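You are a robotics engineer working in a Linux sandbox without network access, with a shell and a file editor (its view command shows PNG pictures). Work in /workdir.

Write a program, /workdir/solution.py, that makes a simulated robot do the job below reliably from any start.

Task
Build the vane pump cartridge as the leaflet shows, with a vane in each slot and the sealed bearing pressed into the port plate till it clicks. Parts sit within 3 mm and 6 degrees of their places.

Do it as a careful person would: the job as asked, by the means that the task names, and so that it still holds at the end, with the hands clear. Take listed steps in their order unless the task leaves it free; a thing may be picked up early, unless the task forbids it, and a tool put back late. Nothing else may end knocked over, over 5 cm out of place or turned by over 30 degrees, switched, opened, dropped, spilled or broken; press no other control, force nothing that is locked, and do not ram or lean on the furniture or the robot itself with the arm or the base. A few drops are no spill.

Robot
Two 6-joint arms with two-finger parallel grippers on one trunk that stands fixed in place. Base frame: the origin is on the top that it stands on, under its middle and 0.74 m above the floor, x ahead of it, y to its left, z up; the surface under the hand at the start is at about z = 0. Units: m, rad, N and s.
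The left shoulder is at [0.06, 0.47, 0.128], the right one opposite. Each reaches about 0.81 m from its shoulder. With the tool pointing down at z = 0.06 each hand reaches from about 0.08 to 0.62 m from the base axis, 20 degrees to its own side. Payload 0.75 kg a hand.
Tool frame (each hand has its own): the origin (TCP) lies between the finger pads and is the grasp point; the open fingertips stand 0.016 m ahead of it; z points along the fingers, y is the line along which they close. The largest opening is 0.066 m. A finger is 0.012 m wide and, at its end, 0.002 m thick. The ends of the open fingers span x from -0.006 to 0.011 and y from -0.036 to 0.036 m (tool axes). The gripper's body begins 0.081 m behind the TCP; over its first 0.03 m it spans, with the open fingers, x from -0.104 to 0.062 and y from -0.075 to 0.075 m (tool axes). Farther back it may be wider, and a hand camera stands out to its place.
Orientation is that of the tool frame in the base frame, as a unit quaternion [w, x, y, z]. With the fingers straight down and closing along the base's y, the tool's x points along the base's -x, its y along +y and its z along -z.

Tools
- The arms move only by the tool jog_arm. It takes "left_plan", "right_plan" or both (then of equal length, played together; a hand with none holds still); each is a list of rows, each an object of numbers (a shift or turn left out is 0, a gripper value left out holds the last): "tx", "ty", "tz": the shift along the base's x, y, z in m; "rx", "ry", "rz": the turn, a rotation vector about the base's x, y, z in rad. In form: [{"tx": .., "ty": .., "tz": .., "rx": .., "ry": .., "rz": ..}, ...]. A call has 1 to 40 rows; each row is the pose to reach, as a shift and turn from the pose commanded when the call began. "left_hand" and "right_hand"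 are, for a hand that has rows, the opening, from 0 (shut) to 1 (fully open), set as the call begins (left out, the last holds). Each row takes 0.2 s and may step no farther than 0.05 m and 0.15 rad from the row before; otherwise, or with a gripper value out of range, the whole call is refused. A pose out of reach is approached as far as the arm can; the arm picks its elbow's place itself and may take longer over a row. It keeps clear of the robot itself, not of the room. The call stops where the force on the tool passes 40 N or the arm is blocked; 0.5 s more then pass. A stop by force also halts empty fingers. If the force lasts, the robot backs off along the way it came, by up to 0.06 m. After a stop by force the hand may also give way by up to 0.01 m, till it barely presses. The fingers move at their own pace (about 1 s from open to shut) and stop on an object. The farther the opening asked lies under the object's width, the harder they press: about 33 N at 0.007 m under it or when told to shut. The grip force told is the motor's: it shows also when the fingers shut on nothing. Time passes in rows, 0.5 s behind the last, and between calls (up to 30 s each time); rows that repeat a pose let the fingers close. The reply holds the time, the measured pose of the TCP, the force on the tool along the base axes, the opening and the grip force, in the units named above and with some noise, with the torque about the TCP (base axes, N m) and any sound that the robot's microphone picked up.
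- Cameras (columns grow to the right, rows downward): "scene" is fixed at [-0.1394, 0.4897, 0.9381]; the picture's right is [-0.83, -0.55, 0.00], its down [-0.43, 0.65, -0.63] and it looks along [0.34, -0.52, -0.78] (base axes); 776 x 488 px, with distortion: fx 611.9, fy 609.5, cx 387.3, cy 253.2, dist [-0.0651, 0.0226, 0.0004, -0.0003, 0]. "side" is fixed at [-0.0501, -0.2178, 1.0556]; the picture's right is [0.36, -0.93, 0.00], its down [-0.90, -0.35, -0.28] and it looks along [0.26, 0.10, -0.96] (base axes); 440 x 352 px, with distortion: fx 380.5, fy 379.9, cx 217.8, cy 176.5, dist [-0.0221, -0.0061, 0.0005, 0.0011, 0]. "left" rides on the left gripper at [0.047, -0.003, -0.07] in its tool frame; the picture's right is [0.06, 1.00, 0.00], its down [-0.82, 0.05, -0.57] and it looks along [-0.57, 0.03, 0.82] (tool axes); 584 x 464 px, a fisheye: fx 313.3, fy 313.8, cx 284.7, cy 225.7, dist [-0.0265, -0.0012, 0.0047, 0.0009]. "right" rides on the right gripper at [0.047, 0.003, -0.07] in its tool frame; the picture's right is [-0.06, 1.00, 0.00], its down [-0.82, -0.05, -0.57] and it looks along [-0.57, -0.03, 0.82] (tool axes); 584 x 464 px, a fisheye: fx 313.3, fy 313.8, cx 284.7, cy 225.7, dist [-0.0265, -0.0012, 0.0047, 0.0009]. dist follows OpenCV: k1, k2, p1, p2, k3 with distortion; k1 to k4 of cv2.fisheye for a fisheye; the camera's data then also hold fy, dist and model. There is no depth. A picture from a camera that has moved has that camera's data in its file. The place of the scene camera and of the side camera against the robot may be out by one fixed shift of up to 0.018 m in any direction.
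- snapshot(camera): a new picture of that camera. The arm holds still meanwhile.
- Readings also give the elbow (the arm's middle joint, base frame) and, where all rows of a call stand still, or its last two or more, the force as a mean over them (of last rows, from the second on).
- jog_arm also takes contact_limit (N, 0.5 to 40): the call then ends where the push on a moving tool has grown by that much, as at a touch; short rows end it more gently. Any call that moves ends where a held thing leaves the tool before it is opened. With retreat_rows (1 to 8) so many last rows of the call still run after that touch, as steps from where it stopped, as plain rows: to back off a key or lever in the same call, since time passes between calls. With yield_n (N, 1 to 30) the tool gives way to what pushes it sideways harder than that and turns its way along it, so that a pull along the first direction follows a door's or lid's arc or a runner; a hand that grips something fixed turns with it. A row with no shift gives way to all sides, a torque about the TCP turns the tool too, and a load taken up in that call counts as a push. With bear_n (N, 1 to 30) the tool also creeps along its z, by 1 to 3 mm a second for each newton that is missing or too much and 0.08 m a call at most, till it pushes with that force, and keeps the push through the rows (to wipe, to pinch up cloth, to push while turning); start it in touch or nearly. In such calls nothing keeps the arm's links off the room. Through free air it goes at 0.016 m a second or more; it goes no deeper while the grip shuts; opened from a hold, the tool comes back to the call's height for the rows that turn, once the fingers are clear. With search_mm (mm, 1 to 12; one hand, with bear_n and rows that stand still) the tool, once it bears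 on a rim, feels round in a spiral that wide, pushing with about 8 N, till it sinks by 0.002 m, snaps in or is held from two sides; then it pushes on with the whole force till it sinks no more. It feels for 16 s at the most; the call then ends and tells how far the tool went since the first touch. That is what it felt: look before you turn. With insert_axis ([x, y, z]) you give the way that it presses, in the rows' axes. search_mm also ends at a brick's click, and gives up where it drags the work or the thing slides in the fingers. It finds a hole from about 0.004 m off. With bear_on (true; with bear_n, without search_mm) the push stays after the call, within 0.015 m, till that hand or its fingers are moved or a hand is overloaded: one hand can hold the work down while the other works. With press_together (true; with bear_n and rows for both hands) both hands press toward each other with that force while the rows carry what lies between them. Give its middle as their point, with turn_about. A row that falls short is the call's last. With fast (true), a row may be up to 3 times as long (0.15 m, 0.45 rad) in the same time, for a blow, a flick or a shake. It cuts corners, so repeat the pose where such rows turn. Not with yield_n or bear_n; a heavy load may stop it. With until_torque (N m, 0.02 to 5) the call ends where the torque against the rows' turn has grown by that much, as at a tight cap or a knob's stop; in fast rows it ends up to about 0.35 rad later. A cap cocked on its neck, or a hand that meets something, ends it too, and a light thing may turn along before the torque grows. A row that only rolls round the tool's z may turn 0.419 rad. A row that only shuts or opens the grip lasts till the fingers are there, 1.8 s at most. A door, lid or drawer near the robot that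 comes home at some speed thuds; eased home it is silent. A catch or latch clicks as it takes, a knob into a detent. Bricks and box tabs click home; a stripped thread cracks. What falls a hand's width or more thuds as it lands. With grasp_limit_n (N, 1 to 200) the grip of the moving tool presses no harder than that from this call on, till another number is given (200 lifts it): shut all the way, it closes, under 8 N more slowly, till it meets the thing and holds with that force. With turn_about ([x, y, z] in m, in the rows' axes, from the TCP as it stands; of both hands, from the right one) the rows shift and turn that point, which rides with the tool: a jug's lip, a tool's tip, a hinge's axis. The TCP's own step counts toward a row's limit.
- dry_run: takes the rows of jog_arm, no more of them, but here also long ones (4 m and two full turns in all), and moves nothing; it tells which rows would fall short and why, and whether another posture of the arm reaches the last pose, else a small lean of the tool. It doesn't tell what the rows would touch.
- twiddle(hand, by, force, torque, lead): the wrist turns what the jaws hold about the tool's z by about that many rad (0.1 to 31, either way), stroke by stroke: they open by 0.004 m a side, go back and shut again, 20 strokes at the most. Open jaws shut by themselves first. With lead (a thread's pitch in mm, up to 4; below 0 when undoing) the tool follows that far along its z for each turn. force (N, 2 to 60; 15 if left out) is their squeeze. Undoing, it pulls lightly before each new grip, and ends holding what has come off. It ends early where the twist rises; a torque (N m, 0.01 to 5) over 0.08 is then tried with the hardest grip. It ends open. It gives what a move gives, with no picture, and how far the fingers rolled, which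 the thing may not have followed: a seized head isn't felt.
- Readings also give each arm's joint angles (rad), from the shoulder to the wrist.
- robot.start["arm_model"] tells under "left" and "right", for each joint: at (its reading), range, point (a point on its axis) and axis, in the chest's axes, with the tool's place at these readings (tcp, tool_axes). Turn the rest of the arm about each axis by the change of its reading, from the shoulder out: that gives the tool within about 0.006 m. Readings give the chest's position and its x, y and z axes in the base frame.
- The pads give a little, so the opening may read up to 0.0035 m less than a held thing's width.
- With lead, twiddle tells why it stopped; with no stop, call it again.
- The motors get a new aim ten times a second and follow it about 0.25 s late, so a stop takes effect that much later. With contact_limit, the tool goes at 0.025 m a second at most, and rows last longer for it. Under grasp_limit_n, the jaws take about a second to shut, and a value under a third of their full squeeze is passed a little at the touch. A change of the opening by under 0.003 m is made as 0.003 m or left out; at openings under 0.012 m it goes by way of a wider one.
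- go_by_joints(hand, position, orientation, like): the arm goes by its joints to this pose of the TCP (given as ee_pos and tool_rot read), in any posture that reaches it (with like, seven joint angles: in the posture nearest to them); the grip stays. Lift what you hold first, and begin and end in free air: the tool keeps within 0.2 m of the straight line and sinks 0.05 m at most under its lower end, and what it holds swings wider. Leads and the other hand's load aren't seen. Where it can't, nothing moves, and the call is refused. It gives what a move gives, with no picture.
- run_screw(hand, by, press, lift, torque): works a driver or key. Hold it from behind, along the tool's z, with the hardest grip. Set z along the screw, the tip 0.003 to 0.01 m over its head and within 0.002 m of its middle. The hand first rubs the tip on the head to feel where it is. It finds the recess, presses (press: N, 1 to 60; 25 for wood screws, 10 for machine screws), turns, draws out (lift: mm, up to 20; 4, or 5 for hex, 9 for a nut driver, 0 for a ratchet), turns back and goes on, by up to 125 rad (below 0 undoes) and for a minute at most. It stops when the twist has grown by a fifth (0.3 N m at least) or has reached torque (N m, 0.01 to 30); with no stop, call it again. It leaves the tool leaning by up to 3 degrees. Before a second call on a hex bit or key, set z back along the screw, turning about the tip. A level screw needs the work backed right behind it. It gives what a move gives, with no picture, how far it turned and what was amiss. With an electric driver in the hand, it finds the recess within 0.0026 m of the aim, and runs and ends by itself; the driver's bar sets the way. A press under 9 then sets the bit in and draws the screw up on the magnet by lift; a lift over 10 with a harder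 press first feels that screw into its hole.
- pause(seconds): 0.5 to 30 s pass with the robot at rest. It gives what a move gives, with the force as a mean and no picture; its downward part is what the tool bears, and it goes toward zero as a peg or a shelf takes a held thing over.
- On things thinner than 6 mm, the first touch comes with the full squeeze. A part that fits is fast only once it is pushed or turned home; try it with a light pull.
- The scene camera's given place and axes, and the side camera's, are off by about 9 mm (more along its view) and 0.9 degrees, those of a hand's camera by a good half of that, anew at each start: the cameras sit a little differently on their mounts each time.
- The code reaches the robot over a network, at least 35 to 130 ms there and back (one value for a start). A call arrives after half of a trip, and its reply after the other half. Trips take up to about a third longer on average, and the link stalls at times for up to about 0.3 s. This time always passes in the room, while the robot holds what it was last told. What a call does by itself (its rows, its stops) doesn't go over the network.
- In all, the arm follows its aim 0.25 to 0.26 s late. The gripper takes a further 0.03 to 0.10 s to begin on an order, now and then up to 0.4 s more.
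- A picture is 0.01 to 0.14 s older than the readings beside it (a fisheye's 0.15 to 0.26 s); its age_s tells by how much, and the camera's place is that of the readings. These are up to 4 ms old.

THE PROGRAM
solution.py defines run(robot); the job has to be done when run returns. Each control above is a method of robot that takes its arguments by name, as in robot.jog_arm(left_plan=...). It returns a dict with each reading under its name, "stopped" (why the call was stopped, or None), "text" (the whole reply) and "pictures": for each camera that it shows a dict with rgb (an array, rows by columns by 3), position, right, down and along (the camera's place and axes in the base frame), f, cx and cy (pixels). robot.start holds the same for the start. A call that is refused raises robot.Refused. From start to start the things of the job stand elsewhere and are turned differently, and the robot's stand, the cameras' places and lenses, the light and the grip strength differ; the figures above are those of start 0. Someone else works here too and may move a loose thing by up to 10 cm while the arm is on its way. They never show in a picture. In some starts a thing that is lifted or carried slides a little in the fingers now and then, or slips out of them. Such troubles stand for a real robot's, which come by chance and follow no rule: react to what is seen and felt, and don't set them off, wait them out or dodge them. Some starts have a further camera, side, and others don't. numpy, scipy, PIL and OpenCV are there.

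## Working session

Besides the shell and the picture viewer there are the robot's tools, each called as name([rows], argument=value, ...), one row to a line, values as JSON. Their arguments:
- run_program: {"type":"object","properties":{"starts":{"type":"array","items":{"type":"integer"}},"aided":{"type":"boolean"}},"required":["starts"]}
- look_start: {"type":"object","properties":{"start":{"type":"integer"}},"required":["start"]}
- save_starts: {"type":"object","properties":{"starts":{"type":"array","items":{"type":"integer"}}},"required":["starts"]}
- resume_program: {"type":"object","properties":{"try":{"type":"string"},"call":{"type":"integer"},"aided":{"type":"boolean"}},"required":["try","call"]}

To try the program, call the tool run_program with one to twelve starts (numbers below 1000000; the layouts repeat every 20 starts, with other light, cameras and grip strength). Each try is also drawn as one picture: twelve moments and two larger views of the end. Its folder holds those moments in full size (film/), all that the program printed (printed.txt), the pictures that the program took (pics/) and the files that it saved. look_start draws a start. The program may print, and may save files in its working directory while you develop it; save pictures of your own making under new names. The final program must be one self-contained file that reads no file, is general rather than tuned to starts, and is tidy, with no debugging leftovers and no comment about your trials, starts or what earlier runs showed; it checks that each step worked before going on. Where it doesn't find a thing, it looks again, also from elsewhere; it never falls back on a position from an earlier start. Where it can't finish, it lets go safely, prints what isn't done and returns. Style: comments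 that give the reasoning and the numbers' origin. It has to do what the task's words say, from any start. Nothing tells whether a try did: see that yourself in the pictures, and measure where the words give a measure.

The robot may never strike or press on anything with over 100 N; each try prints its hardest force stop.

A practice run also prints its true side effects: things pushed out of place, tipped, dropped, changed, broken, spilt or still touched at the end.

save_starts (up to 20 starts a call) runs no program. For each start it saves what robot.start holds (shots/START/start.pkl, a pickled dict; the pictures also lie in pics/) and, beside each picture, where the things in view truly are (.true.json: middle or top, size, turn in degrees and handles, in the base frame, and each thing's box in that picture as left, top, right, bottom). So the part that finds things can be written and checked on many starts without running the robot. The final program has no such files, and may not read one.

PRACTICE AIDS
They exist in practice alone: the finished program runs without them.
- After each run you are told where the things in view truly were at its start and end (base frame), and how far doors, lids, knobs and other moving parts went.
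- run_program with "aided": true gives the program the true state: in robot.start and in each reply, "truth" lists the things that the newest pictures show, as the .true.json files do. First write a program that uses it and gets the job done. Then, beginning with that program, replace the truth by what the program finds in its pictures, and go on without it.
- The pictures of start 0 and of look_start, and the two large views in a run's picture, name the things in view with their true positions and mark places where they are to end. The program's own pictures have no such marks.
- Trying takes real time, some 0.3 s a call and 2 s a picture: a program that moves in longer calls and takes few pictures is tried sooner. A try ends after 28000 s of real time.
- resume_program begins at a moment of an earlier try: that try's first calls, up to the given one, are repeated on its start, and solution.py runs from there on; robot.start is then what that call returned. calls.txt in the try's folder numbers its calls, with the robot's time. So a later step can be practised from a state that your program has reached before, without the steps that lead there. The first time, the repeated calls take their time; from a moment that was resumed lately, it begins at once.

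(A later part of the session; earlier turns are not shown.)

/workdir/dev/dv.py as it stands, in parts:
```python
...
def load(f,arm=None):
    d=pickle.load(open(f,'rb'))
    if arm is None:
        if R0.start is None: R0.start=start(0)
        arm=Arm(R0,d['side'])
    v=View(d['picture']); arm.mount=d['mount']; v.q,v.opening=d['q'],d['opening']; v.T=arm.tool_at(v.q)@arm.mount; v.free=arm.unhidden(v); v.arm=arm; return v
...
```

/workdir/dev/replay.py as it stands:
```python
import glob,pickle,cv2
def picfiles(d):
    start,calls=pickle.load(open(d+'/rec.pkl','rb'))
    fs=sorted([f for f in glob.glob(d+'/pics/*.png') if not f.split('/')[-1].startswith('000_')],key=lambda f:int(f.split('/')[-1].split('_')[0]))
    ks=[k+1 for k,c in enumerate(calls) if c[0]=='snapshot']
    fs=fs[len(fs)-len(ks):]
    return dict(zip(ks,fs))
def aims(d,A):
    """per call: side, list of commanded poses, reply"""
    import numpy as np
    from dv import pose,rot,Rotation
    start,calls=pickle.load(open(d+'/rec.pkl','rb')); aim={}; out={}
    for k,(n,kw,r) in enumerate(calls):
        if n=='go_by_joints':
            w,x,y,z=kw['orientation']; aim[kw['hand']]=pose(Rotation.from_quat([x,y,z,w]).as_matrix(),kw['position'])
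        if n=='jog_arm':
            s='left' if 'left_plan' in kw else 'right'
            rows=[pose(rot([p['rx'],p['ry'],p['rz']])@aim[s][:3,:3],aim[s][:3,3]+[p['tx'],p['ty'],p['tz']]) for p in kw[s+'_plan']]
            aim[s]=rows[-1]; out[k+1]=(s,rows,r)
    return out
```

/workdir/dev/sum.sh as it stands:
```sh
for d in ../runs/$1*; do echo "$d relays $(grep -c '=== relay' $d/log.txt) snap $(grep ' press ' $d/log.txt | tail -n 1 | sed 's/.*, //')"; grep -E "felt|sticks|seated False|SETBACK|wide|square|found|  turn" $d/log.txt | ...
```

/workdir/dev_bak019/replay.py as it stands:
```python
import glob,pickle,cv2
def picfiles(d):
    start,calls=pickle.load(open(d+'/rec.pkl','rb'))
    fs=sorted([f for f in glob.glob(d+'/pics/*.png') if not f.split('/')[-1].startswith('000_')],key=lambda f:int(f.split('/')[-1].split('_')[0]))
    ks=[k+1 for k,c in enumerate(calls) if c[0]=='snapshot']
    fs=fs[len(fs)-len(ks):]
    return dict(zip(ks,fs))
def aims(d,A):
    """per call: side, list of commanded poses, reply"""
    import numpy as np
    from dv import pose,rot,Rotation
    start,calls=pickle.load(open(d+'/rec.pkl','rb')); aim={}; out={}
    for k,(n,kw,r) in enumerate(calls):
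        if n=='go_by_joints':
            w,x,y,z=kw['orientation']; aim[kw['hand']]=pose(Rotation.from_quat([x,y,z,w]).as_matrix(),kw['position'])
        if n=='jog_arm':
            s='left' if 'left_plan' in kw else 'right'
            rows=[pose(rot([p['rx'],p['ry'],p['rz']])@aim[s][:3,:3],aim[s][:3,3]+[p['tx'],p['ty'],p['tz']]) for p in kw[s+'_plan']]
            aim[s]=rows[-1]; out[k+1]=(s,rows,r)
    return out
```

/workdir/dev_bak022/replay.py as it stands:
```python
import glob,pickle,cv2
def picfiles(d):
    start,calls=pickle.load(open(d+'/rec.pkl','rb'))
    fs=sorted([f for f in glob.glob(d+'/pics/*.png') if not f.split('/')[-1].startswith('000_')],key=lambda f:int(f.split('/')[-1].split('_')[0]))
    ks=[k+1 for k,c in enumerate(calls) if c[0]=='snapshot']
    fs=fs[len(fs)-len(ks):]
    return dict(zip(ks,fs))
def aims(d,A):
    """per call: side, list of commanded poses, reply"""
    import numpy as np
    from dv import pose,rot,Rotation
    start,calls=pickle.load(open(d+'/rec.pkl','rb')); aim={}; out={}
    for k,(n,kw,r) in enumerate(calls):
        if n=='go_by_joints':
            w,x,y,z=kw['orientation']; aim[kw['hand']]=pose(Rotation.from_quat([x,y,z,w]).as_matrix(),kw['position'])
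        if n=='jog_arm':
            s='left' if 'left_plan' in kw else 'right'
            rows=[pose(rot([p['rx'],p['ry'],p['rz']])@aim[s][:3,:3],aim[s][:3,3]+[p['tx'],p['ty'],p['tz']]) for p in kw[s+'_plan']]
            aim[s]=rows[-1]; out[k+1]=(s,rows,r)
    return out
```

run_program(starts=[285,212,223,233,276,247])

```text
start 285: the program ran to its end; ended at 850 s after 378 calls; force stops 0; side effects: none; picture: runs/051_start285/film.png
truly, at the start (base frame, m): cam ring middle [0.376, -0.079, 0.012], turned -102.0 degrees; slotted rotor middle [0.382, 0.189, 0.036], turned 91.0 degrees; carbon vane middle [0.155, -0.253, 0.016], turned 35.0 degrees; carbon vane middle [0.174, -0.28, 0.016], turned 35.0 degrees; carbon vane middle [0.192, -0.306, 0.016], turned 35.0 degrees; carbon vane middle [0.21, -0.332, 0.016], turned 35.0 degrees; carbon vane middle [0.228, -0.358, 0.016], turned 35.0 degrees; carbon vane middle [0.246, -0.385, 0.016], turned 35.0 degrees; port plate middle [0.012, -0.143, 0.01], turned -44.0 degrees; sealed bearing middle [0.427, -0.205, 0.005], turned -154.0 degrees; vane rack middle [0.201, -0.319, 0.006], turned -55.0 degrees; vane sets carton middle [0.68, 0.41, 0.025], turned -94.0 degrees; leaflet middle [0.616, -0.17, 0.133], turned -92.0 degrees; rotor block middle [0.27, 0.185, 0.008], turned -90.0 degrees
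truly, at the end (base frame, m): cam ring middle [0.235, -0.1, 0.058], turned 90.0 degrees; slotted rotor middle [0.235, -0.1, 0.068], turned 30.0 degrees; carbon vane middle [0.218, -0.09, 0.058], turned 150.0 degrees; carbon vane middle [0.253, -0.09, 0.058], turned -151.0 degrees; carbon vane middle [0.252, -0.11, 0.058], turned 149.0 degrees; carbon vane middle [0.235, -0.119, 0.058], turned 90.0 degrees; carbon vane middle [0.217, -0.11, 0.058], turned 30.0 degrees; carbon vane middle [0.235, -0.08, 0.058], turned -90.0 degrees; port plate middle [0.235, -0.1, 0.08], turned 90.0 degrees; sealed bearing middle [0.235, -0.1, 0.09], turned -100.0 degrees; vane rack middle [0.2, -0.322, 0.006], turned -56.0 degrees; rotor block middle [0.27, 0.185, 0.008], turned -90.0 degrees
Setback: the bearing is not where it was
Done: all parts are seen in their seats, and the bearing has clicked home.

start 212: the program ran to its end; ended at 859 s after 388 calls; force stops 0; side effects: none; picture: runs/051_start212/film.png
truly, at the start (base frame, m): cam ring middle [0.22, 0.312, 0.012], turned 158.0 degrees; slotted rotor middle [0.139, 0.098, 0.036], turned 123.0 degrees; carbon vane middle [0.359, -0.038, 0.016], turned -25.0 degrees; carbon vane middle [0.346, -0.068, 0.016], turned -25.0 degrees; carbon vane middle [0.332, -0.097, 0.016], turned -25.0 degrees; carbon vane middle [0.319, -0.126, 0.016], turned -25.0 degrees; carbon vane middle [0.305, -0.155, 0.016], turned -25.0 degrees; carbon vane middle [0.292, -0.184, 0.016], turned -25.0 degrees; port plate middle [0.42, 0.048, 0.01], turned -178.0 degrees; sealed bearing middle [0.211, -0.023, 0.005], turned 91.0 degrees; vane rack middle [0.326, -0.111, 0.006], turned -115.0 degrees; rotor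 block middle [0.32, 0.435, 0.008], turned -90.0 degrees; leaflet middle [0.617, 0.087, 0.133], turned -82.0 degrees
truly, at the end (base frame, m): cam ring middle [0.285, 0.15, 0.058], turned 90.0 degrees; slotted rotor middle [0.285, 0.15, 0.068], turned 150.0 degrees; port plate middle [0.285, 0.15, 0.08], turned -90.0 degrees; sealed bearing middle [0.285, 0.15, 0.09], turned 92.0 degrees; rotor block middle [0.32, 0.435, 0.008], turned -90.0 degrees; vane rack middle [0.325, -0.109, 0.006], turned -115.0 degrees
Done: all parts are seen in their seats, and the bearing has clicked home.

start 223: the program ran to its end; ended at 874 s after 380 calls; force stops 0; side effects: none; picture: runs/051_start223/film.png
truly, at the start (base frame, m): cam ring middle [0.381, 0.166, 0.012], turned 141.0 degrees; slotted rotor middle [0.091, 0.033, 0.036], turned -7.0 degrees; carbon vane middle [0.195, -0.137, 0.016], turned 24.0 degrees; carbon vane middle [0.208, -0.167, 0.016], turned 24.0 degrees; carbon vane middle [0.221, -0.196, 0.016], turned 24.0 degrees; carbon vane middle [0.234, -0.225, 0.016], turned 24.0 degrees; carbon vane middle [0.247, -0.254, 0.016], turned 24.0 degrees; carbon vane middle [0.26, -0.284, 0.016], turned 24.0 degrees; port plate middle [0.399, -0.033, 0.01], turned -155.0 degrees; sealed bearing middle [0.107, -0.203, 0.005], turned 42.0 degrees; vane rack middle [0.227, -0.211, 0.006], turned -66.0 degrees; leaflet middle [0.587, 0.106, 0.133], turned -92.0 degrees; rotor block middle [0.27, 0.285, 0.008], turned -90.0 degrees
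truly, at the end (base frame, m): cam ring middle [0.235, 0.0, 0.058], turned 90.0 degrees; slotted rotor middle [0.235, 0.0, 0.068], turned 150.0 degrees; carbon vane middle [0.235, 0.021, 0.058], turned -90.0 degrees; carbon vane middle [0.252, 0.01, 0.058], turned -151.0 degrees; carbon vane middle [0.217, 0.01, 0.058], turned -31.0 degrees; carbon vane middle [0.252, -0.01, 0.058], turned 150.0 degrees; carbon vane middle [0.235, -0.021, 0.058], turned 89.0 degrees; carbon vane middle [0.216, -0.011, 0.058], turned -150.0 degrees; port plate middle [0.235, 0.0, 0.08], turned 90.0 degrees; sealed bearing middle [0.235, 0.0, 0.09], turned 27.0 degrees; rotor block middle [0.27, 0.285, 0.008], turned -90.0 degrees; vane rack middle [0.225, -0.214, 0.006], turned -66.0 degrees
Setback: the port plate is not where it was
Done: all parts are seen in their seats, and the bearing has clicked home.

start 233: the program ran to its end; ended at 889 s after 411 calls; force stops 0; side effects: none; picture: runs/051_start233/film.png
truly, at the start (base frame, m): cam ring middle [0.05, 0.214, 0.012], turned 153.0 degrees; slotted rotor middle [0.285, 0.34, 0.033], turned 176.0 degrees; carbon vane middle [0.073, -0.085, 0.016], turned 22.0 degrees; carbon vane middle [0.085, -0.115, 0.016], turned 22.0 degrees; carbon vane middle [0.097, -0.144, 0.016], turned 22.0 degrees; carbon vane middle [0.108, -0.174, 0.016], turned 22.0 degrees; carbon vane middle [0.12, -0.204, 0.016], turned 22.0 degrees; carbon vane middle [0.132, -0.233, 0.016], turned 22.0 degrees; port plate middle [0.377, 0.037, 0.01], turned -81.0 degrees; sealed bearing middle [0.35, -0.086, 0.005], turned 86.0 degrees; rotor block middle [0.305, 0.255, 0.008], turned -100.0 degrees; leaflet middle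 [0.622, 0.119, 0.133], turned -89.0 degrees; vane rack middle [0.102, -0.159, 0.006], turned -68.0 degrees
truly, at the end (base frame, m): cam ring middle [0.235, 0.05, 0.058], turned -90.0 degrees; slotted rotor middle [0.235, 0.05, 0.068], turned 148.0 degrees; carbon vane middle [0.218, 0.06, 0.058], turned 148.0 degrees; port plate middle [0.235, 0.05, 0.08], turned -90.0 degrees; sealed bearing middle [0.235, 0.05, 0.09], turned -94.0 degrees; rotor block middle [0.305, 0.255, 0.008], turned -100.0 degrees
Done: all parts are seen in their seats, and the bearing has clicked home.

start 276: the program ran to its end; ended at 940 s after 417 calls; force stops 0; side effects: none; picture: runs/051_start276/film.png
truly, at the start (base frame, m): cam ring middle [0.15, 0.052, 0.012], turned -90.0 degrees; slotted rotor middle [0.442, 0.298, 0.036], turned 55.0 degrees; carbon vane middle [0.291, -0.001, 0.016], turned -17.0 degrees; carbon vane middle [0.282, -0.032, 0.016], turned -17.0 degrees; carbon vane middle [0.273, -0.062, 0.016], turned -17.0 degrees; carbon vane middle [0.263, -0.093, 0.016], turned -17.0 degrees; carbon vane middle [0.254, -0.124, 0.016], turned -17.0 degrees; carbon vane middle [0.245, -0.154, 0.016], turned -17.0 degrees; port plate middle [0.41, -0.117, 0.01], turned 8.0 degrees; sealed bearing middle [0.442, 0.015, 0.005], turned -137.0 degrees; vane rack middle [0.268, -0.078, 0.006], turned -107.0 degrees; leaflet middle [0.626, 0.023, 0.133], turned -88.0 degrees; rotor block middle [0.32, 0.435, 0.008], turned -90.0 degrees
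truly, at the end (base frame, m): cam ring middle [0.285, 0.15, 0.058], turned 90.0 degrees; slotted rotor middle [0.285, 0.15, 0.068], turned 30.0 degrees; port plate middle [0.285, 0.15, 0.08], turned -90.0 degrees; sealed bearing middle [0.285, 0.15, 0.09], turned 76.0 degrees; rotor block middle [0.32, 0.435, 0.008], turned -90.0 degrees
Setback: stopped in row 6 (left hand): the held thing left the tool; the commanded pose is now the measured one
Setback: something is in the hand's way
Setback: the bearing is not where it was
Done: all parts are seen in their seats, and the bearing has clicked home.

start 247: the program ran to its end; ended at 984 s after 436 calls; force stops 0; side effects: none; picture: runs/051_start247/film.png
truly, at the start (base frame, m): cam ring middle [0.19, 0.19, 0.012], turned 144.0 degrees; slotted rotor middle [0.444, 0.127, 0.036], turned 44.0 degrees; carbon vane middle [0.151, -0.04, 0.016], turned -22.0 degrees; carbon vane middle [0.139, -0.07, 0.016], turned -22.0 degrees; carbon vane middle [0.127, -0.1, 0.016], turned -22.0 degrees; carbon vane middle [0.115, -0.129, 0.016], turned -22.0 degrees; carbon vane middle [0.103, -0.159, 0.016], turned -22.0 degrees; carbon vane middle [0.091, -0.189, 0.016], turned -22.0 degrees; port plate middle [0.418, -0.086, 0.01], turned -44.0 degrees; sealed bearing middle [0.529, -0.16, 0.005], turned -42.0 degrees; vane rack middle [0.121, -0.115, 0.006], turned -112.0 degrees; rotor block middle [0.32, 0.335, 0.008], turned -90.0 degrees; leaflet middle [0.61, 0.117, 0.133], turned -90.0 degrees
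truly, at the end (base frame, m): cam ring middle [0.285, 0.05, 0.058], turned -90.0 degrees; slotted rotor middle [0.285, 0.05, 0.068], turned -33.0 degrees; port plate middle [0.285, 0.05, 0.08], turned 90.0 degrees; sealed bearing middle [0.285, 0.05, 0.09], turned 63.0 degrees; rotor block middle [0.32, 0.335, 0.008], turned -90.0 degrees
Done: all parts are seen in their seats, and the bearing has clicked home.
```

```bash
cd /workdir/dev; sh sum.sh 051; grep -n "SETBACK" ../runs/051_start276/log.txt
```

```text
../runs/051_start212 relays 1 snap 26.1]
[83]   wide 0.54 0.55
[309]    sticks r 19.2
[312]    sticks r 19.4
../runs/051_start223 relays 0 snap 26.2]
[70]  felt [-1.74 -0.87 23.68  0.75  0.04  0.45]
[72]  felt [-1.19 -0.75 -1.53  1.88  0.42  0.31]
[280]    sticks r 20.7
[283]    sticks r 22.4
[289] === SETBACK the port plate is not where it was
[304] === found port plate [41.98 42.   19.  ] merit 1.42 [379.38 -84.29   1.04  -2.42  -0.38 113.44]
../runs/051_start233 relays 1 snap 30.2]
[310]    sticks r 19.8
[313]    sticks r 20.0
../runs/051_start247 relays 1 snap 25.4]
[307]    sticks r 23.0
[307] === square 0.7 2
[316]  turned 11.4 [-1.56  0.27  1.18 -0.21  0.02  0.28] [6.9, -13.2, -2.5]
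[324]    sticks r 19.7
[327]    sticks r 19.599999999999998
[327] === square -9.5 0
[336]  turned 11.4 [-1.08 -0.49  0.51  0.04 -0.05  0.04] [6.5, -9.7, 5.6]
[341] === square -3.6 0
[350]  turned 11.299999999999999 [-0.29  0.22 -0.94  0.09 -0.22  0.37] [2.0, -1.2, 5.0]
[370]   turn -2
../runs/051_start276 relays 1 snap 26.9]
[271]    sticks r 19.8
[274]    sticks r 20.799999999999997
[286] === SETBACK stopped in row 6 (left hand): the held thing left the tool; the commanded pose is now the me
[303] === found port plate [41.98 42.   19.  ] merit 1.50 [ 406.26 -114.1    -0.55    1.27   -0.59  -82.6 ]
[311] === SETBACK something is in the hand's way
[365] === SETBACK the bearing is not where it was
[373] === found bearing [13.95 14.   10.  ] merit 1.57 [490.98  73.07  -3.01   0.3    0.31  -0.  ]
../runs/051_start285 relays 0 snap 19.7]
[58] === found port plate [41.98 42.   19.  ] merit 0.64 [  15.65 -142.33   -3.22   -1.05   -0.32   46.35]
[285]    sticks r 21.2
[288]    sticks r 20.299999999999997
[324] === SETBACK the bearing is not where it was
[332] === found bearing [13.95 14.   10.  ] merit 1.36 [ 463.03 -103.43   -0.21   -0.19    0.13    0.  ]
327:[286] === SETBACK stopped in row 6 (left hand): the held thing left the tool; the commanded pose is now the measured one
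351:[311] === SETBACK something is in the hand's way
403:[365] === SETBACK the bearing is not where it was
```

```bash
cd /workdir/dev; cat lg.sh; sed -n 320,372p ../runs/051_start276/log.txt | cut -c1-170; echo; grep -E "port plate merit" ../runs/051_start285/log.txt | cut -c1-170; cat see.py
```

```text
awk -F'[][]' -v a=$2 -v b=$3 '$2>=a && $2<=b' /workdir/runs/$1*/log.txt | grep -v "stops so far" | cut -c1-150
[281]  pick off [ 0.64  1.12  0.45 -0.04 -0.38 -0.17]
[282]   land 2 [ 0.33 -0.63  1.63]
[283]   sight port plate 1 score 0.78 n 234 [ 0.33  0.13 -0.   -0.04  0.06 -0.02] tilt 0.5
[283]  pick off [-1.23  0.02 -1.12 -0.11  0.02  0.06]
[284]  closed 35.9 32.7 [-2.1, 3.5, 2.6]
[285] NOTE jog_arm stopped in row 6 (left hand): the held thing left the tool; the commanded pose is now the measured one [('stopped in row 6 (left hand)', 'the held thin
[286] NOTE go_by_joints stopped (left hand): the held thing left the tool; the commanded pose is now the measured one [('stopped (left hand)', 'the held thing left the to
[286] === SETBACK stopped in row 6 (left hand): the held thing left the tool; the commanded pose is now the measured one
[296]     port plate merit -1.00 [ 412.56 -121.16  108.12] [397.49 -96.19 109.61] ['0.14', '0.13', '0.13']
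[296]     port plate merit 0.97 [ 412.56 -121.16    0.  ] [ 406.08 -113.57   -0.59] ['0.89', '0.88', '0.84']
[296]     port plate merit 0.97 [ 406.01 -113.27    0.  ] [ 406.08 -113.57   -0.6 ] ['0.89', '0.88', '0.84']
[296]     port plate merit -0.99 [434.37   2.8    0.  ] [437.63   6.53  -1.94] ['0.15', '0.14', '0.13']
[296]     port plate merit 0.96 [420.58 -93.89   0.  ] [ 406.08 -113.57   -0.59] ['0.89', '0.88', '0.83']
[296]     port plate merit -0.22 [310.01  84.73  46.53] [306.73  92.16  54.15] ['0.36']
[296]     port plate merit -0.61 [299.51 -15.77  14.52] [290.04 -21.79   7.46] ['0.22', '0.16']
[296]     port plate merit -0.30 [ 260.51 -146.27   14.52] [ 264.59 -138.59   14.64] ['0.21']
[303]     port plate merit -1.38 [ 412.56 -121.16  108.12] [ 399.6  -123.61  111.86] ['0.14', '0.12', '0.10', '0.08']
[303]     port plate merit 1.50 [ 412.56 -121.16    0.  ] [ 406.26 -114.1    -0.55] ['0.92', '0.89', '0.89', '0.84']
[303]     port plate merit 1.49 [ 405.62 -113.72    0.  ] [ 406.25 -114.1    -0.53] ['0.92', '0.89', '0.89', '0.84']
[303]     port plate merit -1.38 [433.17   5.57   0.  ] [440.01   7.88  -3.75] ['0.15', '0.13', '0.13', '0.04']
[303]     port plate merit 0.44 [ 389.12 -134.72    0.  ] [ 406.17 -113.51   -0.84] ['0.73', '0.72', '0.66', '0.28']
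[303]     port plate merit -0.21 [308.12  88.78  46.53] [306.32  93.62  54.27] ['0.38']
[303]     port plate merit -0.46 [313.12 113.45  10.53] [312.07 112.41  14.52] ['0.35', '0.33']
[303]     port plate merit -1.30 [299.12 -14.72  14.52] [293.41 -27.62  12.56] ['0.20', '0.18', '0.11', '0.11']
[303] === found port plate [41.98 42.   19.  ] merit 1.50 [ 406.26 -114.1    -0.55    1.27   -0.59  -82.6 ]
[303] === direct port plate [41.98 42.   19.  ] left lean 30 cost 5.2 [0.29 0.15]
[307]   sight port plate 1 score 0.94 n 295 [-2.07 -2.28  0.18 -1.12  0.04  0.18] tilt 1.1
[308]   land 0 [-0.31 -2.68 -1.9 ]
[309]   sight port plate 1 score 0.71 n 236 [ 0.47  0.89  2.65  0.06  0.28 -0.83] tilt 1.1
[309]  pick off [ 0.39  0.59  5.45 -0.45 -3.7  -0.66]
[310]   land 1 [ 1.68 -5.32 28.39]
[311] === SETBACK something is in the hand's way
[312]   costs 6.749845006916624 1.9823654974060851
[312] === relay port plate [41.98 42.   19.  ] right lean 0 cost 2.0 [0.16 0.  ]
[316]   sight port plate 1 score 0.89 n 289 [ 0.57  1.94 -1.6  -0.55  0.76  0.36] tilt 0.9
[317]   land 0 [1.62 0.03 0.68]
[318]   sight port plate 1 score 0.69 n 253 [-0.69 -0.7   1.54  1.07 -0.87  0.73] tilt 0.5
[318]  pick off [-0.48 -0.96  0.88 -0.1   0.21  0.95]
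[319]   land 1 [ 0.63 -0.2   1.35]
[320]   sight port plate 1 score 0.73 n 241 [-0.79  0.12  0.68 -0.54 -0.39 -0.35] tilt 0.5
[320]  pick off [-0.52 -0.7  -0.68  0.33 -0.33 -0.03]
[321]  closed 35.6 32.7 [-5.6, -7.1, 3.2]
[323]  lifted 35.6 [2.3, 1.9, -9.5]
[324]   held port plate score 0.80 n 211 [ 0.13 -0.03 -0.14  0.07  0.03  0.04] w 35.6 y -0.1
[326]   held port plate score 0.74 n 211 [-0.06  0.08  0.09  0.15  0.11  0.22] w 35.6 y -0.0
[327]   land 0 [ 1.41 -0.39 -2.28]
[328]   sink 6.0 lag 1.7 [ 0.82 -0.66] [0.6, 0.3, -0.1]
[329]   sink 4.3 lag 2.6 [ 0.93 -0.14] [0.8, 1.2, 2.6]
[330]   sink 3.4 lag 5.3 [0.94 0.17] [2.9, 3.9, 7.8]
[332] === direct port plate [41.98 42.   19.  ] left lean 0 cost 0.0 [0.29 0.15]
[336]   sight port plate 1 score 0.85 n 293 [ 2.18 -0.02 -1.86 -0.7  -0.5   0.58] tilt 0.9
[337]   land 0 [ 0.55 -0.16  0.69]
[338]   sight port plate 1 score 0.72 n 265 [ 0.01 -0.14  2.28  1.57  0.32 -0.29] tilt 0.9

[43]     port plate merit 0.43 [  16.26 -144.2     0.  ] [  16.37 -144.27    1.85] ['0.83']
[43]     port plate merit -0.73 [378.33 -74.87   0.  ] [382.61 -75.62  12.72] ['0.53', '0.43', '0.42', '0.36']
[43]     port plate merit -0.60 [386.1  -55.23   0.  ] [382.62 -75.62  12.99] ['0.58', '0.50', '0.50', '0.41']
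[51]     port plate merit 0.58 [  16.37 -144.27    1.85] [  15.65 -142.33   -3.21] ['0.91', '0.89', '0.88']
[51]     port plate merit 0.58 [  16.37 -144.27    0.  ] [  15.65 -142.33   -3.21] ['0.91', '0.89', '0.88']
[51]     port plate merit 0.58 [  14.48 -143.33    0.  ] [  15.64 -142.34   -3.2 ] ['0.91', '0.88', '0.88']
[51]     port plate merit 0.47 [ -12.52 -144.83    0.  ] [  15.01 -142.53   -1.46] ['0.88', '0.88', '0.69']
[51]     port plate merit -0.55 [-12.5   66.75   0.  ] [-10.74  46.17 -11.28] ['0.27', '0.23']
[58]     port plate merit 0.64 [  16.37 -144.27    1.85] [  15.65 -142.33   -3.22] ['0.91', '0.90', '0.90', '0.89']
[58]     port plate merit 0.64 [  16.37 -144.27    0.  ] [  15.65 -142.33   -3.22] ['0.91', '0.90', '0.90', '0.89']
[58]     port plate merit 0.64 [  14.69 -143.52    0.  ] [  15.65 -142.33   -3.22] ['0.91', '0.90', '0.90', '0.89']
[58]     port plate merit 0.53 [ -12.52 -144.83    0.  ] [  15.19 -142.45   -1.99] ['0.90', '0.90', '0.88', '0.70']
[58]     port plate merit 0.62 [  39.55 -145.24    0.  ] [  15.65 -142.33   -3.21] ['0.91', '0.90', '0.89', '0.87']
# usage: see.py run call[,call..] [scale] [half] [cols] [raw]
import sys,pickle,glob,cv2,numpy as np
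from mont import mont
d=glob.glob(f'/workdir/runs/{sys.argv[1]}*')[0]; calls=[int(c) for c in sys.argv[2].split(',')]
sc=float(sys.argv[3]) if len(sys.argv)>3 else 1; half=int(sys.argv[4]) if len(sys.argv)>4 else 0; cols=int(sys.argv[5]) if len(sys.argv)>5 else min(3,len(calls))
S=pickle.load(open(d+'/shown.pkl','rb')); ims=[]
from replay import picfiles
PF=picfiles(d)
for c in calls:
    f=PF[c]
    im=cv2.imread(f); im=(255*(im/255.)**.75).astype(np.uint8); im=cv2.resize(im,None,fx=sc,fy=sc,interpolation=cv2.INTER_CUBIC); U=[u for n,s,u in S if n==c and len(u)]
    if len(sys.argv)<=6:
        for k,u in enumerate(U):
            for p in u: cv2.circle(im,tuple(np.round((p+.5)*sc-.5).astype(int)),1 if sc>2 else 0,[(0,0,255),(255,0,255),(0,255,255),(255,255,0)][k%4],-1)
    if half:
        u=min(U,key=lambda u:np.ptp(u,axis=0).max()) if U else np.array([[292,232]]); m=np.round((u.min(0)+u.max(0))/2*sc).astype(int); H=int(half*sc)
        im=cv2.copyMakeBorder(im,H,H,H,H,cv2.BORDER_CONSTANT)[m[1]:m[1]+2*H,m[0]:m[0]+2*H]
    im=cv2.rotate(im,cv2.ROTATE_180); cv2.putText(im,str(c),(4,16),0,.55,(0,255,255),1); ims.append(im)
mont(ims,cols=cols,rot=False)
im=cv2.imread('/tmp/a.png')
if im.shape[1]>1400: k=1400/im.shape[1]; cv2.imwrite('/tmp/a.png',cv2.resize(im,None,fx=k,fy=k,interpolation=cv2.INTER_AREA))
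```

```bash
cd /workdir/dev; python3 - <<'EOF'
import pickle,numpy as np
np.set_printoptions(suppress=True,precision=3,linewidth=200)
st,calls=pickle.load(open('/workdir/runs/051_start276/rec.pkl','rb'))
for k in list(range(277,287))+list(range(304,313)):
    n,a,r=calls[k-1]
    if n=='snapshot': continue
    rows=a.get('left_plan') or a.get('right_plan') or []
    print(k,n,len(rows),'t',r['clock'],r['left_ee_pos'],r['left_force'],r['left_joint angles'],r['stopped'],[k for k in r if 'reach' in k], 'last',np.array(list(rows[-1].values())) if rows else '')
print(calls[309][2]['text'][:1500])
EOF
python3 see.py 051_start285 49,51,56,58 2 70 4 raw; cp /tmp/a.png /tmp/b.png; python3 see.py 051_start276 307,309 1
```

```text
278 jog_arm 22 t 625.9 [0.4075, -0.114, 0.0436] [-1.3, 1.0, 3.3] [1.012, 0.925, 0.0, 0.812, 0.098, 0.834, -0.211] None [] last [ 0.03  -0.077 -0.106  0.01   0.005 -0.005]
280 jog_arm 21 t 630.7 [0.4083, -0.1129, 0.022] [-2.9, 4.8, 4.3] [1.011, 0.939, 0.0, 0.866, 0.105, 0.756, -0.216] None [] last [ 0.    -0.    -0.022 -0.004 -0.002  0.003]
282 jog_arm 18 t 635.0 [0.4078, -0.1141, 0.0244] [-0.1, -0.9, 3.8] [1.014, 0.941, 0.0, 0.85, 0.098, 0.775, -0.211] None [] last [-0.001  0.     0.001  0.003  0.001 -0.   ]
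284 jog_arm 7 t 637.2 [0.4071, -0.114, 0.0222] [-2.1, 3.5, 2.6] [1.012, 0.944, 0.0, 0.85, 0.105, 0.775, -0.22] None [] last [0. 0. 0. 0. 0. 0.]
285 jog_arm 6 t 639.8 [0.4068, -0.1138, 0.0485] [4.6, -8.4, 0.8] [1.016, 0.909, 0.0, 0.833, 0.094, 0.819, -0.204] stopped in row 6 (left hand): the held thing left the tool; the commanded pose is now the measured one [] last [ 0.003 -0.003  0.049 -0.035 -0.02   0.01 ]
286 go_by_joints 0 t 640.4 [0.4068, -0.1138, 0.0485] [1.0, -2.5, 0.2] [1.016, 0.909, 0.0, 0.833, 0.094, 0.819, -0.204] stopped (left hand): the held thing left the tool; the commanded pose is now the measured one [] last 
304 jog_arm 18 t 691.0 [0.3039, 0.4705, 0.2919] [0.8, 0.1, -0.3] [0.026, -0.374, 0.0, 1.735, -0.037, 1.758, 0.023] None [] last [-0.056 -0.365  0.092 -0.024 -0.002  0.076]
305 jog_arm 6 t 692.7 [0.3039, 0.4706, 0.2919] [0.3, 0.5, -0.8] [0.026, -0.374, 0.0, 1.735, -0.037, 1.758, 0.023] None [] last [0. 0. 0. 0. 0. 0.]
306 jog_arm 30 t 699.3 [0.3784, -0.0447, 0.1637] [-7.5, 12.7, -4.1] [0.99, 0.588, 0.0, 0.993, 0.091, 1.098, 2.916] None [] last [ 0.074 -0.519 -0.121 -0.555  0.305  1.9  ]
308 jog_arm 22 t 704.3 [0.4043, -0.1101, 0.0372] [12.2, -21.5, -1.7] [1.014, 1.061, 0.0, 0.525, 0.079, 1.124, 2.951] None [] last [ 0.027 -0.067 -0.108  0.01   0.006 -0.006]
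310 jog_arm 21 t 709.3 [0.4053, -0.1129, 0.0479] [1.7, -2.8, 3.4] [1.012, 1.002, 0.0, 0.621, 0.094, 1.035, 2.916] None [] last [-0.    -0.001 -0.009 -0.022 -0.014 -0.022]
311 go_by_joints 0 t 710.1 [0.4041, -0.1113, 0.0396] [0.4, -1.1, 3.4] [1.012, 1.012, 0.0, 0.625, 0.096, 1.038, 2.915] None [] last 
312 jog_arm 15 t 713.6 [0.3958, -0.0994, 0.1035] [1.6, -2.5, -3.9] [1.012, 0.881, 0.0, 0.663, 0.094, 1.121, 2.918] None [] last [-0.009  0.011  0.089 -0.041 -0.027 -0.005]
clock: 709.3
left_ee_pos: [0.4053, -0.1129, 0.0479]
left_tool_rot: [0.134, 0.798, -0.551, 0.204]
left_force: [1.7, -2.8, 3.4]
left_mean force: [1.32, -2.38, 2.87]
left_ft_torque: [0.17, 0.06, 0.09]
left_grip_width: 0.0502
left_grip_force: 0.2
left_joint angles: [1.012, 1.002, 0.0, 0.621, 0.094, 1.035, 2.916]
left_elbow: [0.2111, 0.228, 0.239]
right_ee_pos: [0.303, -0.4708, 0.2701]
right_tool_rot: [-0.002, -0.013, 1.0, -0.007]
right_force: [3.6, 0.6, 0.5]
right_mean force: [3.15, 0.93, 1.08]
right_ft_torque: [0.05, -0.03, -0.06]
right_grip_width: 0.0656
right_grip_force: 0.1
right_joint angles: [0.009, -0.37, 0.0, 1.806, -0.014, 1.712, -0.021]
right_elbow: [0.0069, -0.4699, 0.4288]
left joints allow a turn about the tool's z of: [5.934, 0.0]
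chest position: [0.0001, 0.0001, 0.128]
chest axes: [[1.0, 0.0, 0.0], [0.0, 1.0, 0.0], [0.0, 0.0, 1.0]]
```

View /tmp/a.png

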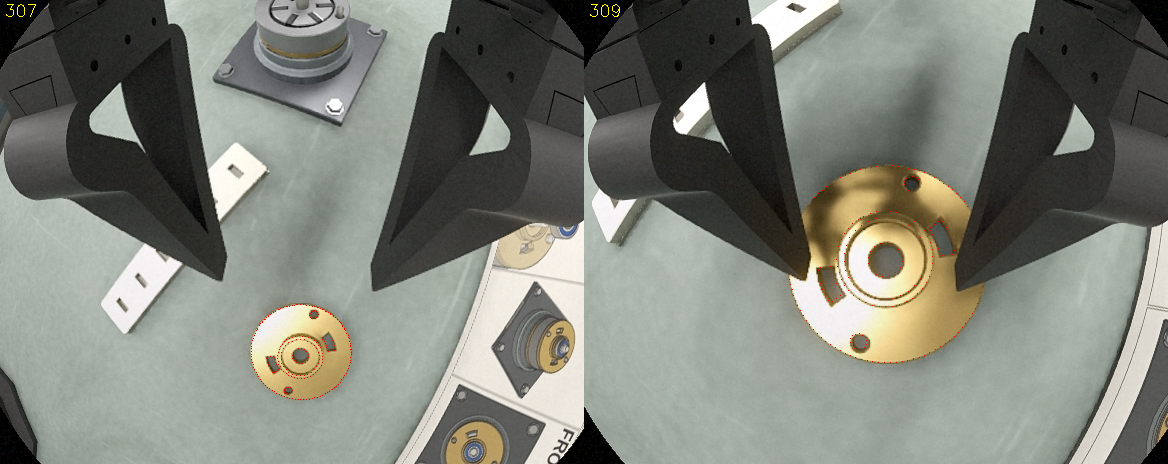

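```bash
cd /workdir/dev; cat p5_plan.py; python3 - <<'EOF'
import pickle,numpy as np,glob,re
# how 'allow a turn' relates to joint 6
out=[]
for d in sorted(glob.glob('/workdir/runs/05[01]*'))+sorted(glob.glob('/workdir/runs/044*')):
    st,calls=pickle.load(open(d+'/rec.pkl','rb'))
    for k,(n,a,r) in enumerate(calls):
        if isinstance(r,str): continue
        for s in ('left','right'):
            key=s+" joints allow a turn about the tool's z of"
            if key in r and abs(r[s+'_joint angles'][6])>2.8: out.append((d[-9:],k+1,r[s+'_joint angles'][6],r[key]))
print(len(out)); 
for o in sorted(out,key=lambda o:abs(o[2]))[::max(len(out)//15,1)]: print(o)
EOF
```

```text
# --------------------------------------------------------------------------------------
# Choosing the arm and the grasp
# --------------------------------------------------------------------------------------

PICK_RISE = 45          # mm: the hand comes down on a part from this high
# The corners of the gripper's body and of its camera (in the tool's frame).
HAND_CORNERS = np.array([(x, s * y, z) for x, y, z in ((-104, 75, -81), (62, 75, -81), (65, 25, -58), (78, 25, -77))
                         for s in (1, -1)]) * MM


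class Thing:
    def __init__(self, model, T):
        self.model, self.T = model, T
        self.handled = False            # once it has been in the fingers, it may have fallen anywhere


class Grasp:
    """A way to hold a part (mm and degrees in the part's frame).

    The fingers close across width at the point at, their tips down to the height floor, and
    stand gap clear of it on either side when open.  The hand is turned by yaw, and leans about
    its closing line: towards its camera for a lean below zero.
    """

    def __init__(self, at, floor, width, gap, yaw, lean, cost):
        height = floor + 7 * np.cos(lean * DEG) + 5 * abs(np.sin(lean * DEG))
        self.tool = shift(at[0] * MM, at[1] * MM, height * MM) @ spin(yaw * DEG) @ pitch(lean * DEG) @ DOWN @ inverse(PADS)
        self.width, self.opening, self.cost = width, width + 2 * gap, cost


def hand_clearance(points, opening):
    """How far (mm) the nearest of the points (m, in the tool's frame) is from the hand.  The
    body and the camera get 8 mm extra, for the arm's errors of angle."""
    x, y, back = points[:, 0] / MM, abs(points[:, 1]) / MM, 16 - points[:, 2] / MM
    out = y - opening / 2
    fingers = np.max([-back, -2.4 - 0.36 * back - x, x - np.interp(back, [0, 33, 42], [7.7, 14.3, 24]),
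                      0.09 * np.minimum(back, 40) - out, out - np.interp(back, [0, 33, 42], [2.2, 16.7, 30])], 0)
    body = np.max([97 - back, -104 - x, x - 62, y - 75], 0) - 8
    camera = np.max([72 - back, 25 - x, x - 78, y - 32], 0) - 8
    return np.min([fingers, body, camera], initial=99)


def all_grasps():
    leans = [(lean, (lean / 20) ** 2) for lean in (-42, -35, -28, -20, -10, 0, 10, 20, 30)]
    around = range(0, 360, 15)
    grasps = {model: [Grasp((0, 0), floor, width, gap, yaw, lean, cost) for yaw in around for lean, cost in leans]
              for model, floor, width, gap in ((ROTOR, 48, 12, 10), (BEARING, 3, 28, 8))}
    # The plate is taken by its boss, best where no fingertip can catch in a port.
    grasps[PLATE] = [Grasp((0, 0), PLATE_H + 1.5, 36, 7, yaw, lean, cost + 2 * (15 < yaw % 180 < 65))
                     for yaw in around for lean, cost in leans]
    # The ring is wider than the hand opens, so it is taken by its wall, best where both of
    # the wall's faces are parallel: on the axes of its oval bore.
    grasps[RING] = []
    for a in np.array(around) * DEG:
        at = (42 + bore(a)) / 2 * np.array([np.cos(a), np.sin(a)])
        grasps[RING] += [Grasp(at, 5, 42 - bore(a), 8, a / DEG + side, lean, 2 * cost + 2 * abs(np.sin(2 * a)))
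                         for side in (90, -90) for lean, cost in leans]
    grasps = {model: [g for g in some if hand_clearance(apply(inverse(g.tool), model.cloud), g.opening) > 1]
              for model, some in grasps.items()}
    # A vane's +x side goes outwards: with the camera there, and leaning that way, the shaft
    # neither hides the slot nor meets the fingers.  They open no wider than they must, for the pins.
    grasps[VANE] = [Grasp((0, 0), 14, VANE_T, 4, 180, lean, ((lean + 12) / 15) ** 2) for lean in range(-35, 21, 5)]
    for model in FALLEN:
        grasps[model] = [fallen_grasp(model, lean, cost) for lean, cost in leans]
    # By its ends, for a vane that lies alongside something.
    for model in (FLAT_VANE, EDGEWISE_VANE):
        grasps[model] += [Grasp((0, 0), max(model.high[2] - 10, 0), VANE_H, 4, 90, lean, cost + 3) for lean, cost in leans]
    return grasps


def fallen_grasp(model, lean, cost, x=0):
    """The rotor is taken across its middle, where its weight has no lever; a vane at x from its
    middle, with the fingertips down on the bench if it lies flat."""
    if model is TOPPLED_ROTOR:
        return Grasp((0, 0), 19, 54, 6, 0, lean, cost)
    return Grasp((x, 0), max(model.high[2] - 10, 0), 2 * model.high[1], 4, 0, lean, cost)


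GRASPS = all_grasps()
# To stand a part up, the hand takes it leaning back by 38 degrees, and sets it down leaning
# forward by 52: so the body first, and then the camera, stay 12 mm off the bench.
RIGHTING = {model: [fallen_grasp(model, 38, 0, x=7)] for model in FALLEN}
# The fingertips, 22 mm apart, stand on the bearing's outer race, on either side of the shaft.
PRESSES = [Grasp((0, 0), BEARING_H, 22, 0, yaw, lean, (lean / 6) ** 2) for yaw in range(0, 360, 15) for lean in (-15, -8, 0, 8)]


def room_for(tool, openings, cloud):
    """How far (mm) the hand is from the nearest point of the cloud."""
    near = apply(inverse(tool), cloud[np.linalg.norm(cloud - tool[:3, 3], axis=1) < 0.25])
    return min(hand_clearance(near, opening) for opening in openings)


def strain(arm, tool, grasp, rise, cloud):
    """The cost of working at that tool pose and up to rise (mm) above; infinite if the arm
    can't, or if the hand would meet the bench or a point of the cloud.  As the hand comes
    straight down, its closing line has to be about level."""
    top = shift(z=rise * MM) @ tool
    lowest = apply(tool, HAND_CORNERS)[:, 2].min() / MM
    if lowest < 8 or abs(tool[2, 1]) > 0.16 or not (arm.reaches(top) and arm.reaches(tool)):
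        return np.inf
    room = room_for(tool, (grasp.width, grasp.opening), cloud)
    if room < -1:                       # up to that, the cloud's own errors may be to blame
        return np.inf
    # A nearly straight elbow or wrist follows less well, and what has failed may fail again.
    snags = sum(norm((T - tool)[:3, 3]) < 0.02 and norm(rotvec(inverse(T) @ tool)) < 20 * DEG for T in arm.snags)
    return ((max(arm.stretch(top) - 0.55, 0) / 0.02) ** 2 + 8 * max(0.7 - arm.joints_for(tool)[4], 0)
            + 0.5 * max(6 - room, 0) + 4 * max(1 - room, 0) + 0.3 * max(25 - lowest, 0) + 3 * snags ** 2)


def alike(model, T):
    """The poses in which a part looks as it does in T."""
    return [T @ spin(a) for a in np.arange(0, 2 * np.pi - 1e-6, model.period or 15 * DEG)]


class Way:
    """An arm's way to carry a part from the pose start to the pose end."""

    def __init__(self, arm, grasp, start, end, cost):
        self.arm, self.grasp, self.start, self.end, self.cost = arm, grasp, start, end, cost


def holds(arms, grasps, poses, rise, cloud):
    """All (cost, arm, grasp, pose) that are possible at one of the poses, cheapest first."""
    tried = [(g.cost + strain(arm, T @ g.tool, g, rise, cloud), arm, g, T) for arm in arms for g in grasps for T in poses]
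    return sorted((h for h in tried if h[0] < np.inf), key=lambda h: h[0])


def direct_way(model, start, endings, cloud):
    """The cheapest way from start to one of the endings (see holds) in one grasp, or None."""
    best = None
    for cost, arm, grasp, end in endings:
        if best and cost >= best.cost - 0.3:
            break
        for T in alike(model, start):
            total = cost + strain(arm, T @ grasp.tool, grasp, PICK_RISE, cloud)
            if total < (best.cost if best else np.inf):
                best = Way(arm, grasp, T, end, total)
    return best


def way_to_the_bench(model, beginnings, endings, spots, cloud):
    """The way from one of the beginnings to one of the spots from which there is a direct way
    on to one of the endings, or None."""
    best = None
    for extra, spot in spots if beginnings and endings else ():
        if best and extra >= best.cost - beginnings[0][0] - endings[0][0] - 1:
            break
        for end in turned(spot, 2 * np.pi, 30):
            first = min(((cost + strain(arm, end @ g.tool, g, PICK_RISE, cloud), arm, g, T) for cost, arm, g, T in beginnings[:3]),
                        key=lambda h: h[0])
            onward = first[0] < np.inf and direct_way(model, end, endings[:3], cloud)
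            if onward and extra + first[0] + onward.cost < (best.cost if best else np.inf):
                best = Way(*first[1:], end, extra + first[0] + onward.cost)
    return best


def free_spots(model, things, near):
    """Free places on the bench for a part, with their cost, cheapest first."""
    taken = np.vstack([apply(t.T, t.model.cloud) for t in things])[:, :2]
    spots = []
    for x, y in product(np.arange(0.12, 0.46, 0.02), np.arange(-0.36, 0.37, 0.02)):
        room = np.linalg.norm(taken - [x, y], axis=1).min() - model.high[0] * MM
        if room > 0.035 and not any(t.model.covers(apply(inverse(t.T), [x, y, 0]) / MM) for t in things):
            spots.append((10 * norm(near[:2] - [x, y]) + 50 * max(0.06 - room, 0), shift(x, y)))
    return sorted(spots, key=lambda s: s[0])
193
('_start212', 263, -2.801, [0.175, -5.76])
('_start285', 115, -2.81, [0.175, -5.76])
('_start212', 270, -2.812, [0.175, -5.76])
('_start223', 272, 2.813, [0.175, -5.76])
('_start103', 251, 2.817, [0.175, -5.76])
('_start285', 108, -2.827, [0.175, -5.76])
('_start233', 388, -2.841, [5.76, -0.175])
('_start285', 104, -2.85, [0.175, -5.934])
('_start103', 112, -2.861, [5.934, -0.175])
('_start105', 103, -2.869, [0.175, -5.934])
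('_start223', 116, -2.875, [5.934, -0.175])
('_start276', 383, -2.878, [0.175, -5.934])
('_start233', 369, -2.889, [5.934, -0.175])
('_start100', 100, -2.899, [0.175, -5.934])
('_start285', 350, 2.932, [0.0, -5.934])
('_start101', 192, 2.941, [5.934, 0.0])
('_start285', 341, -2.955, [5.934, 0.0])
```

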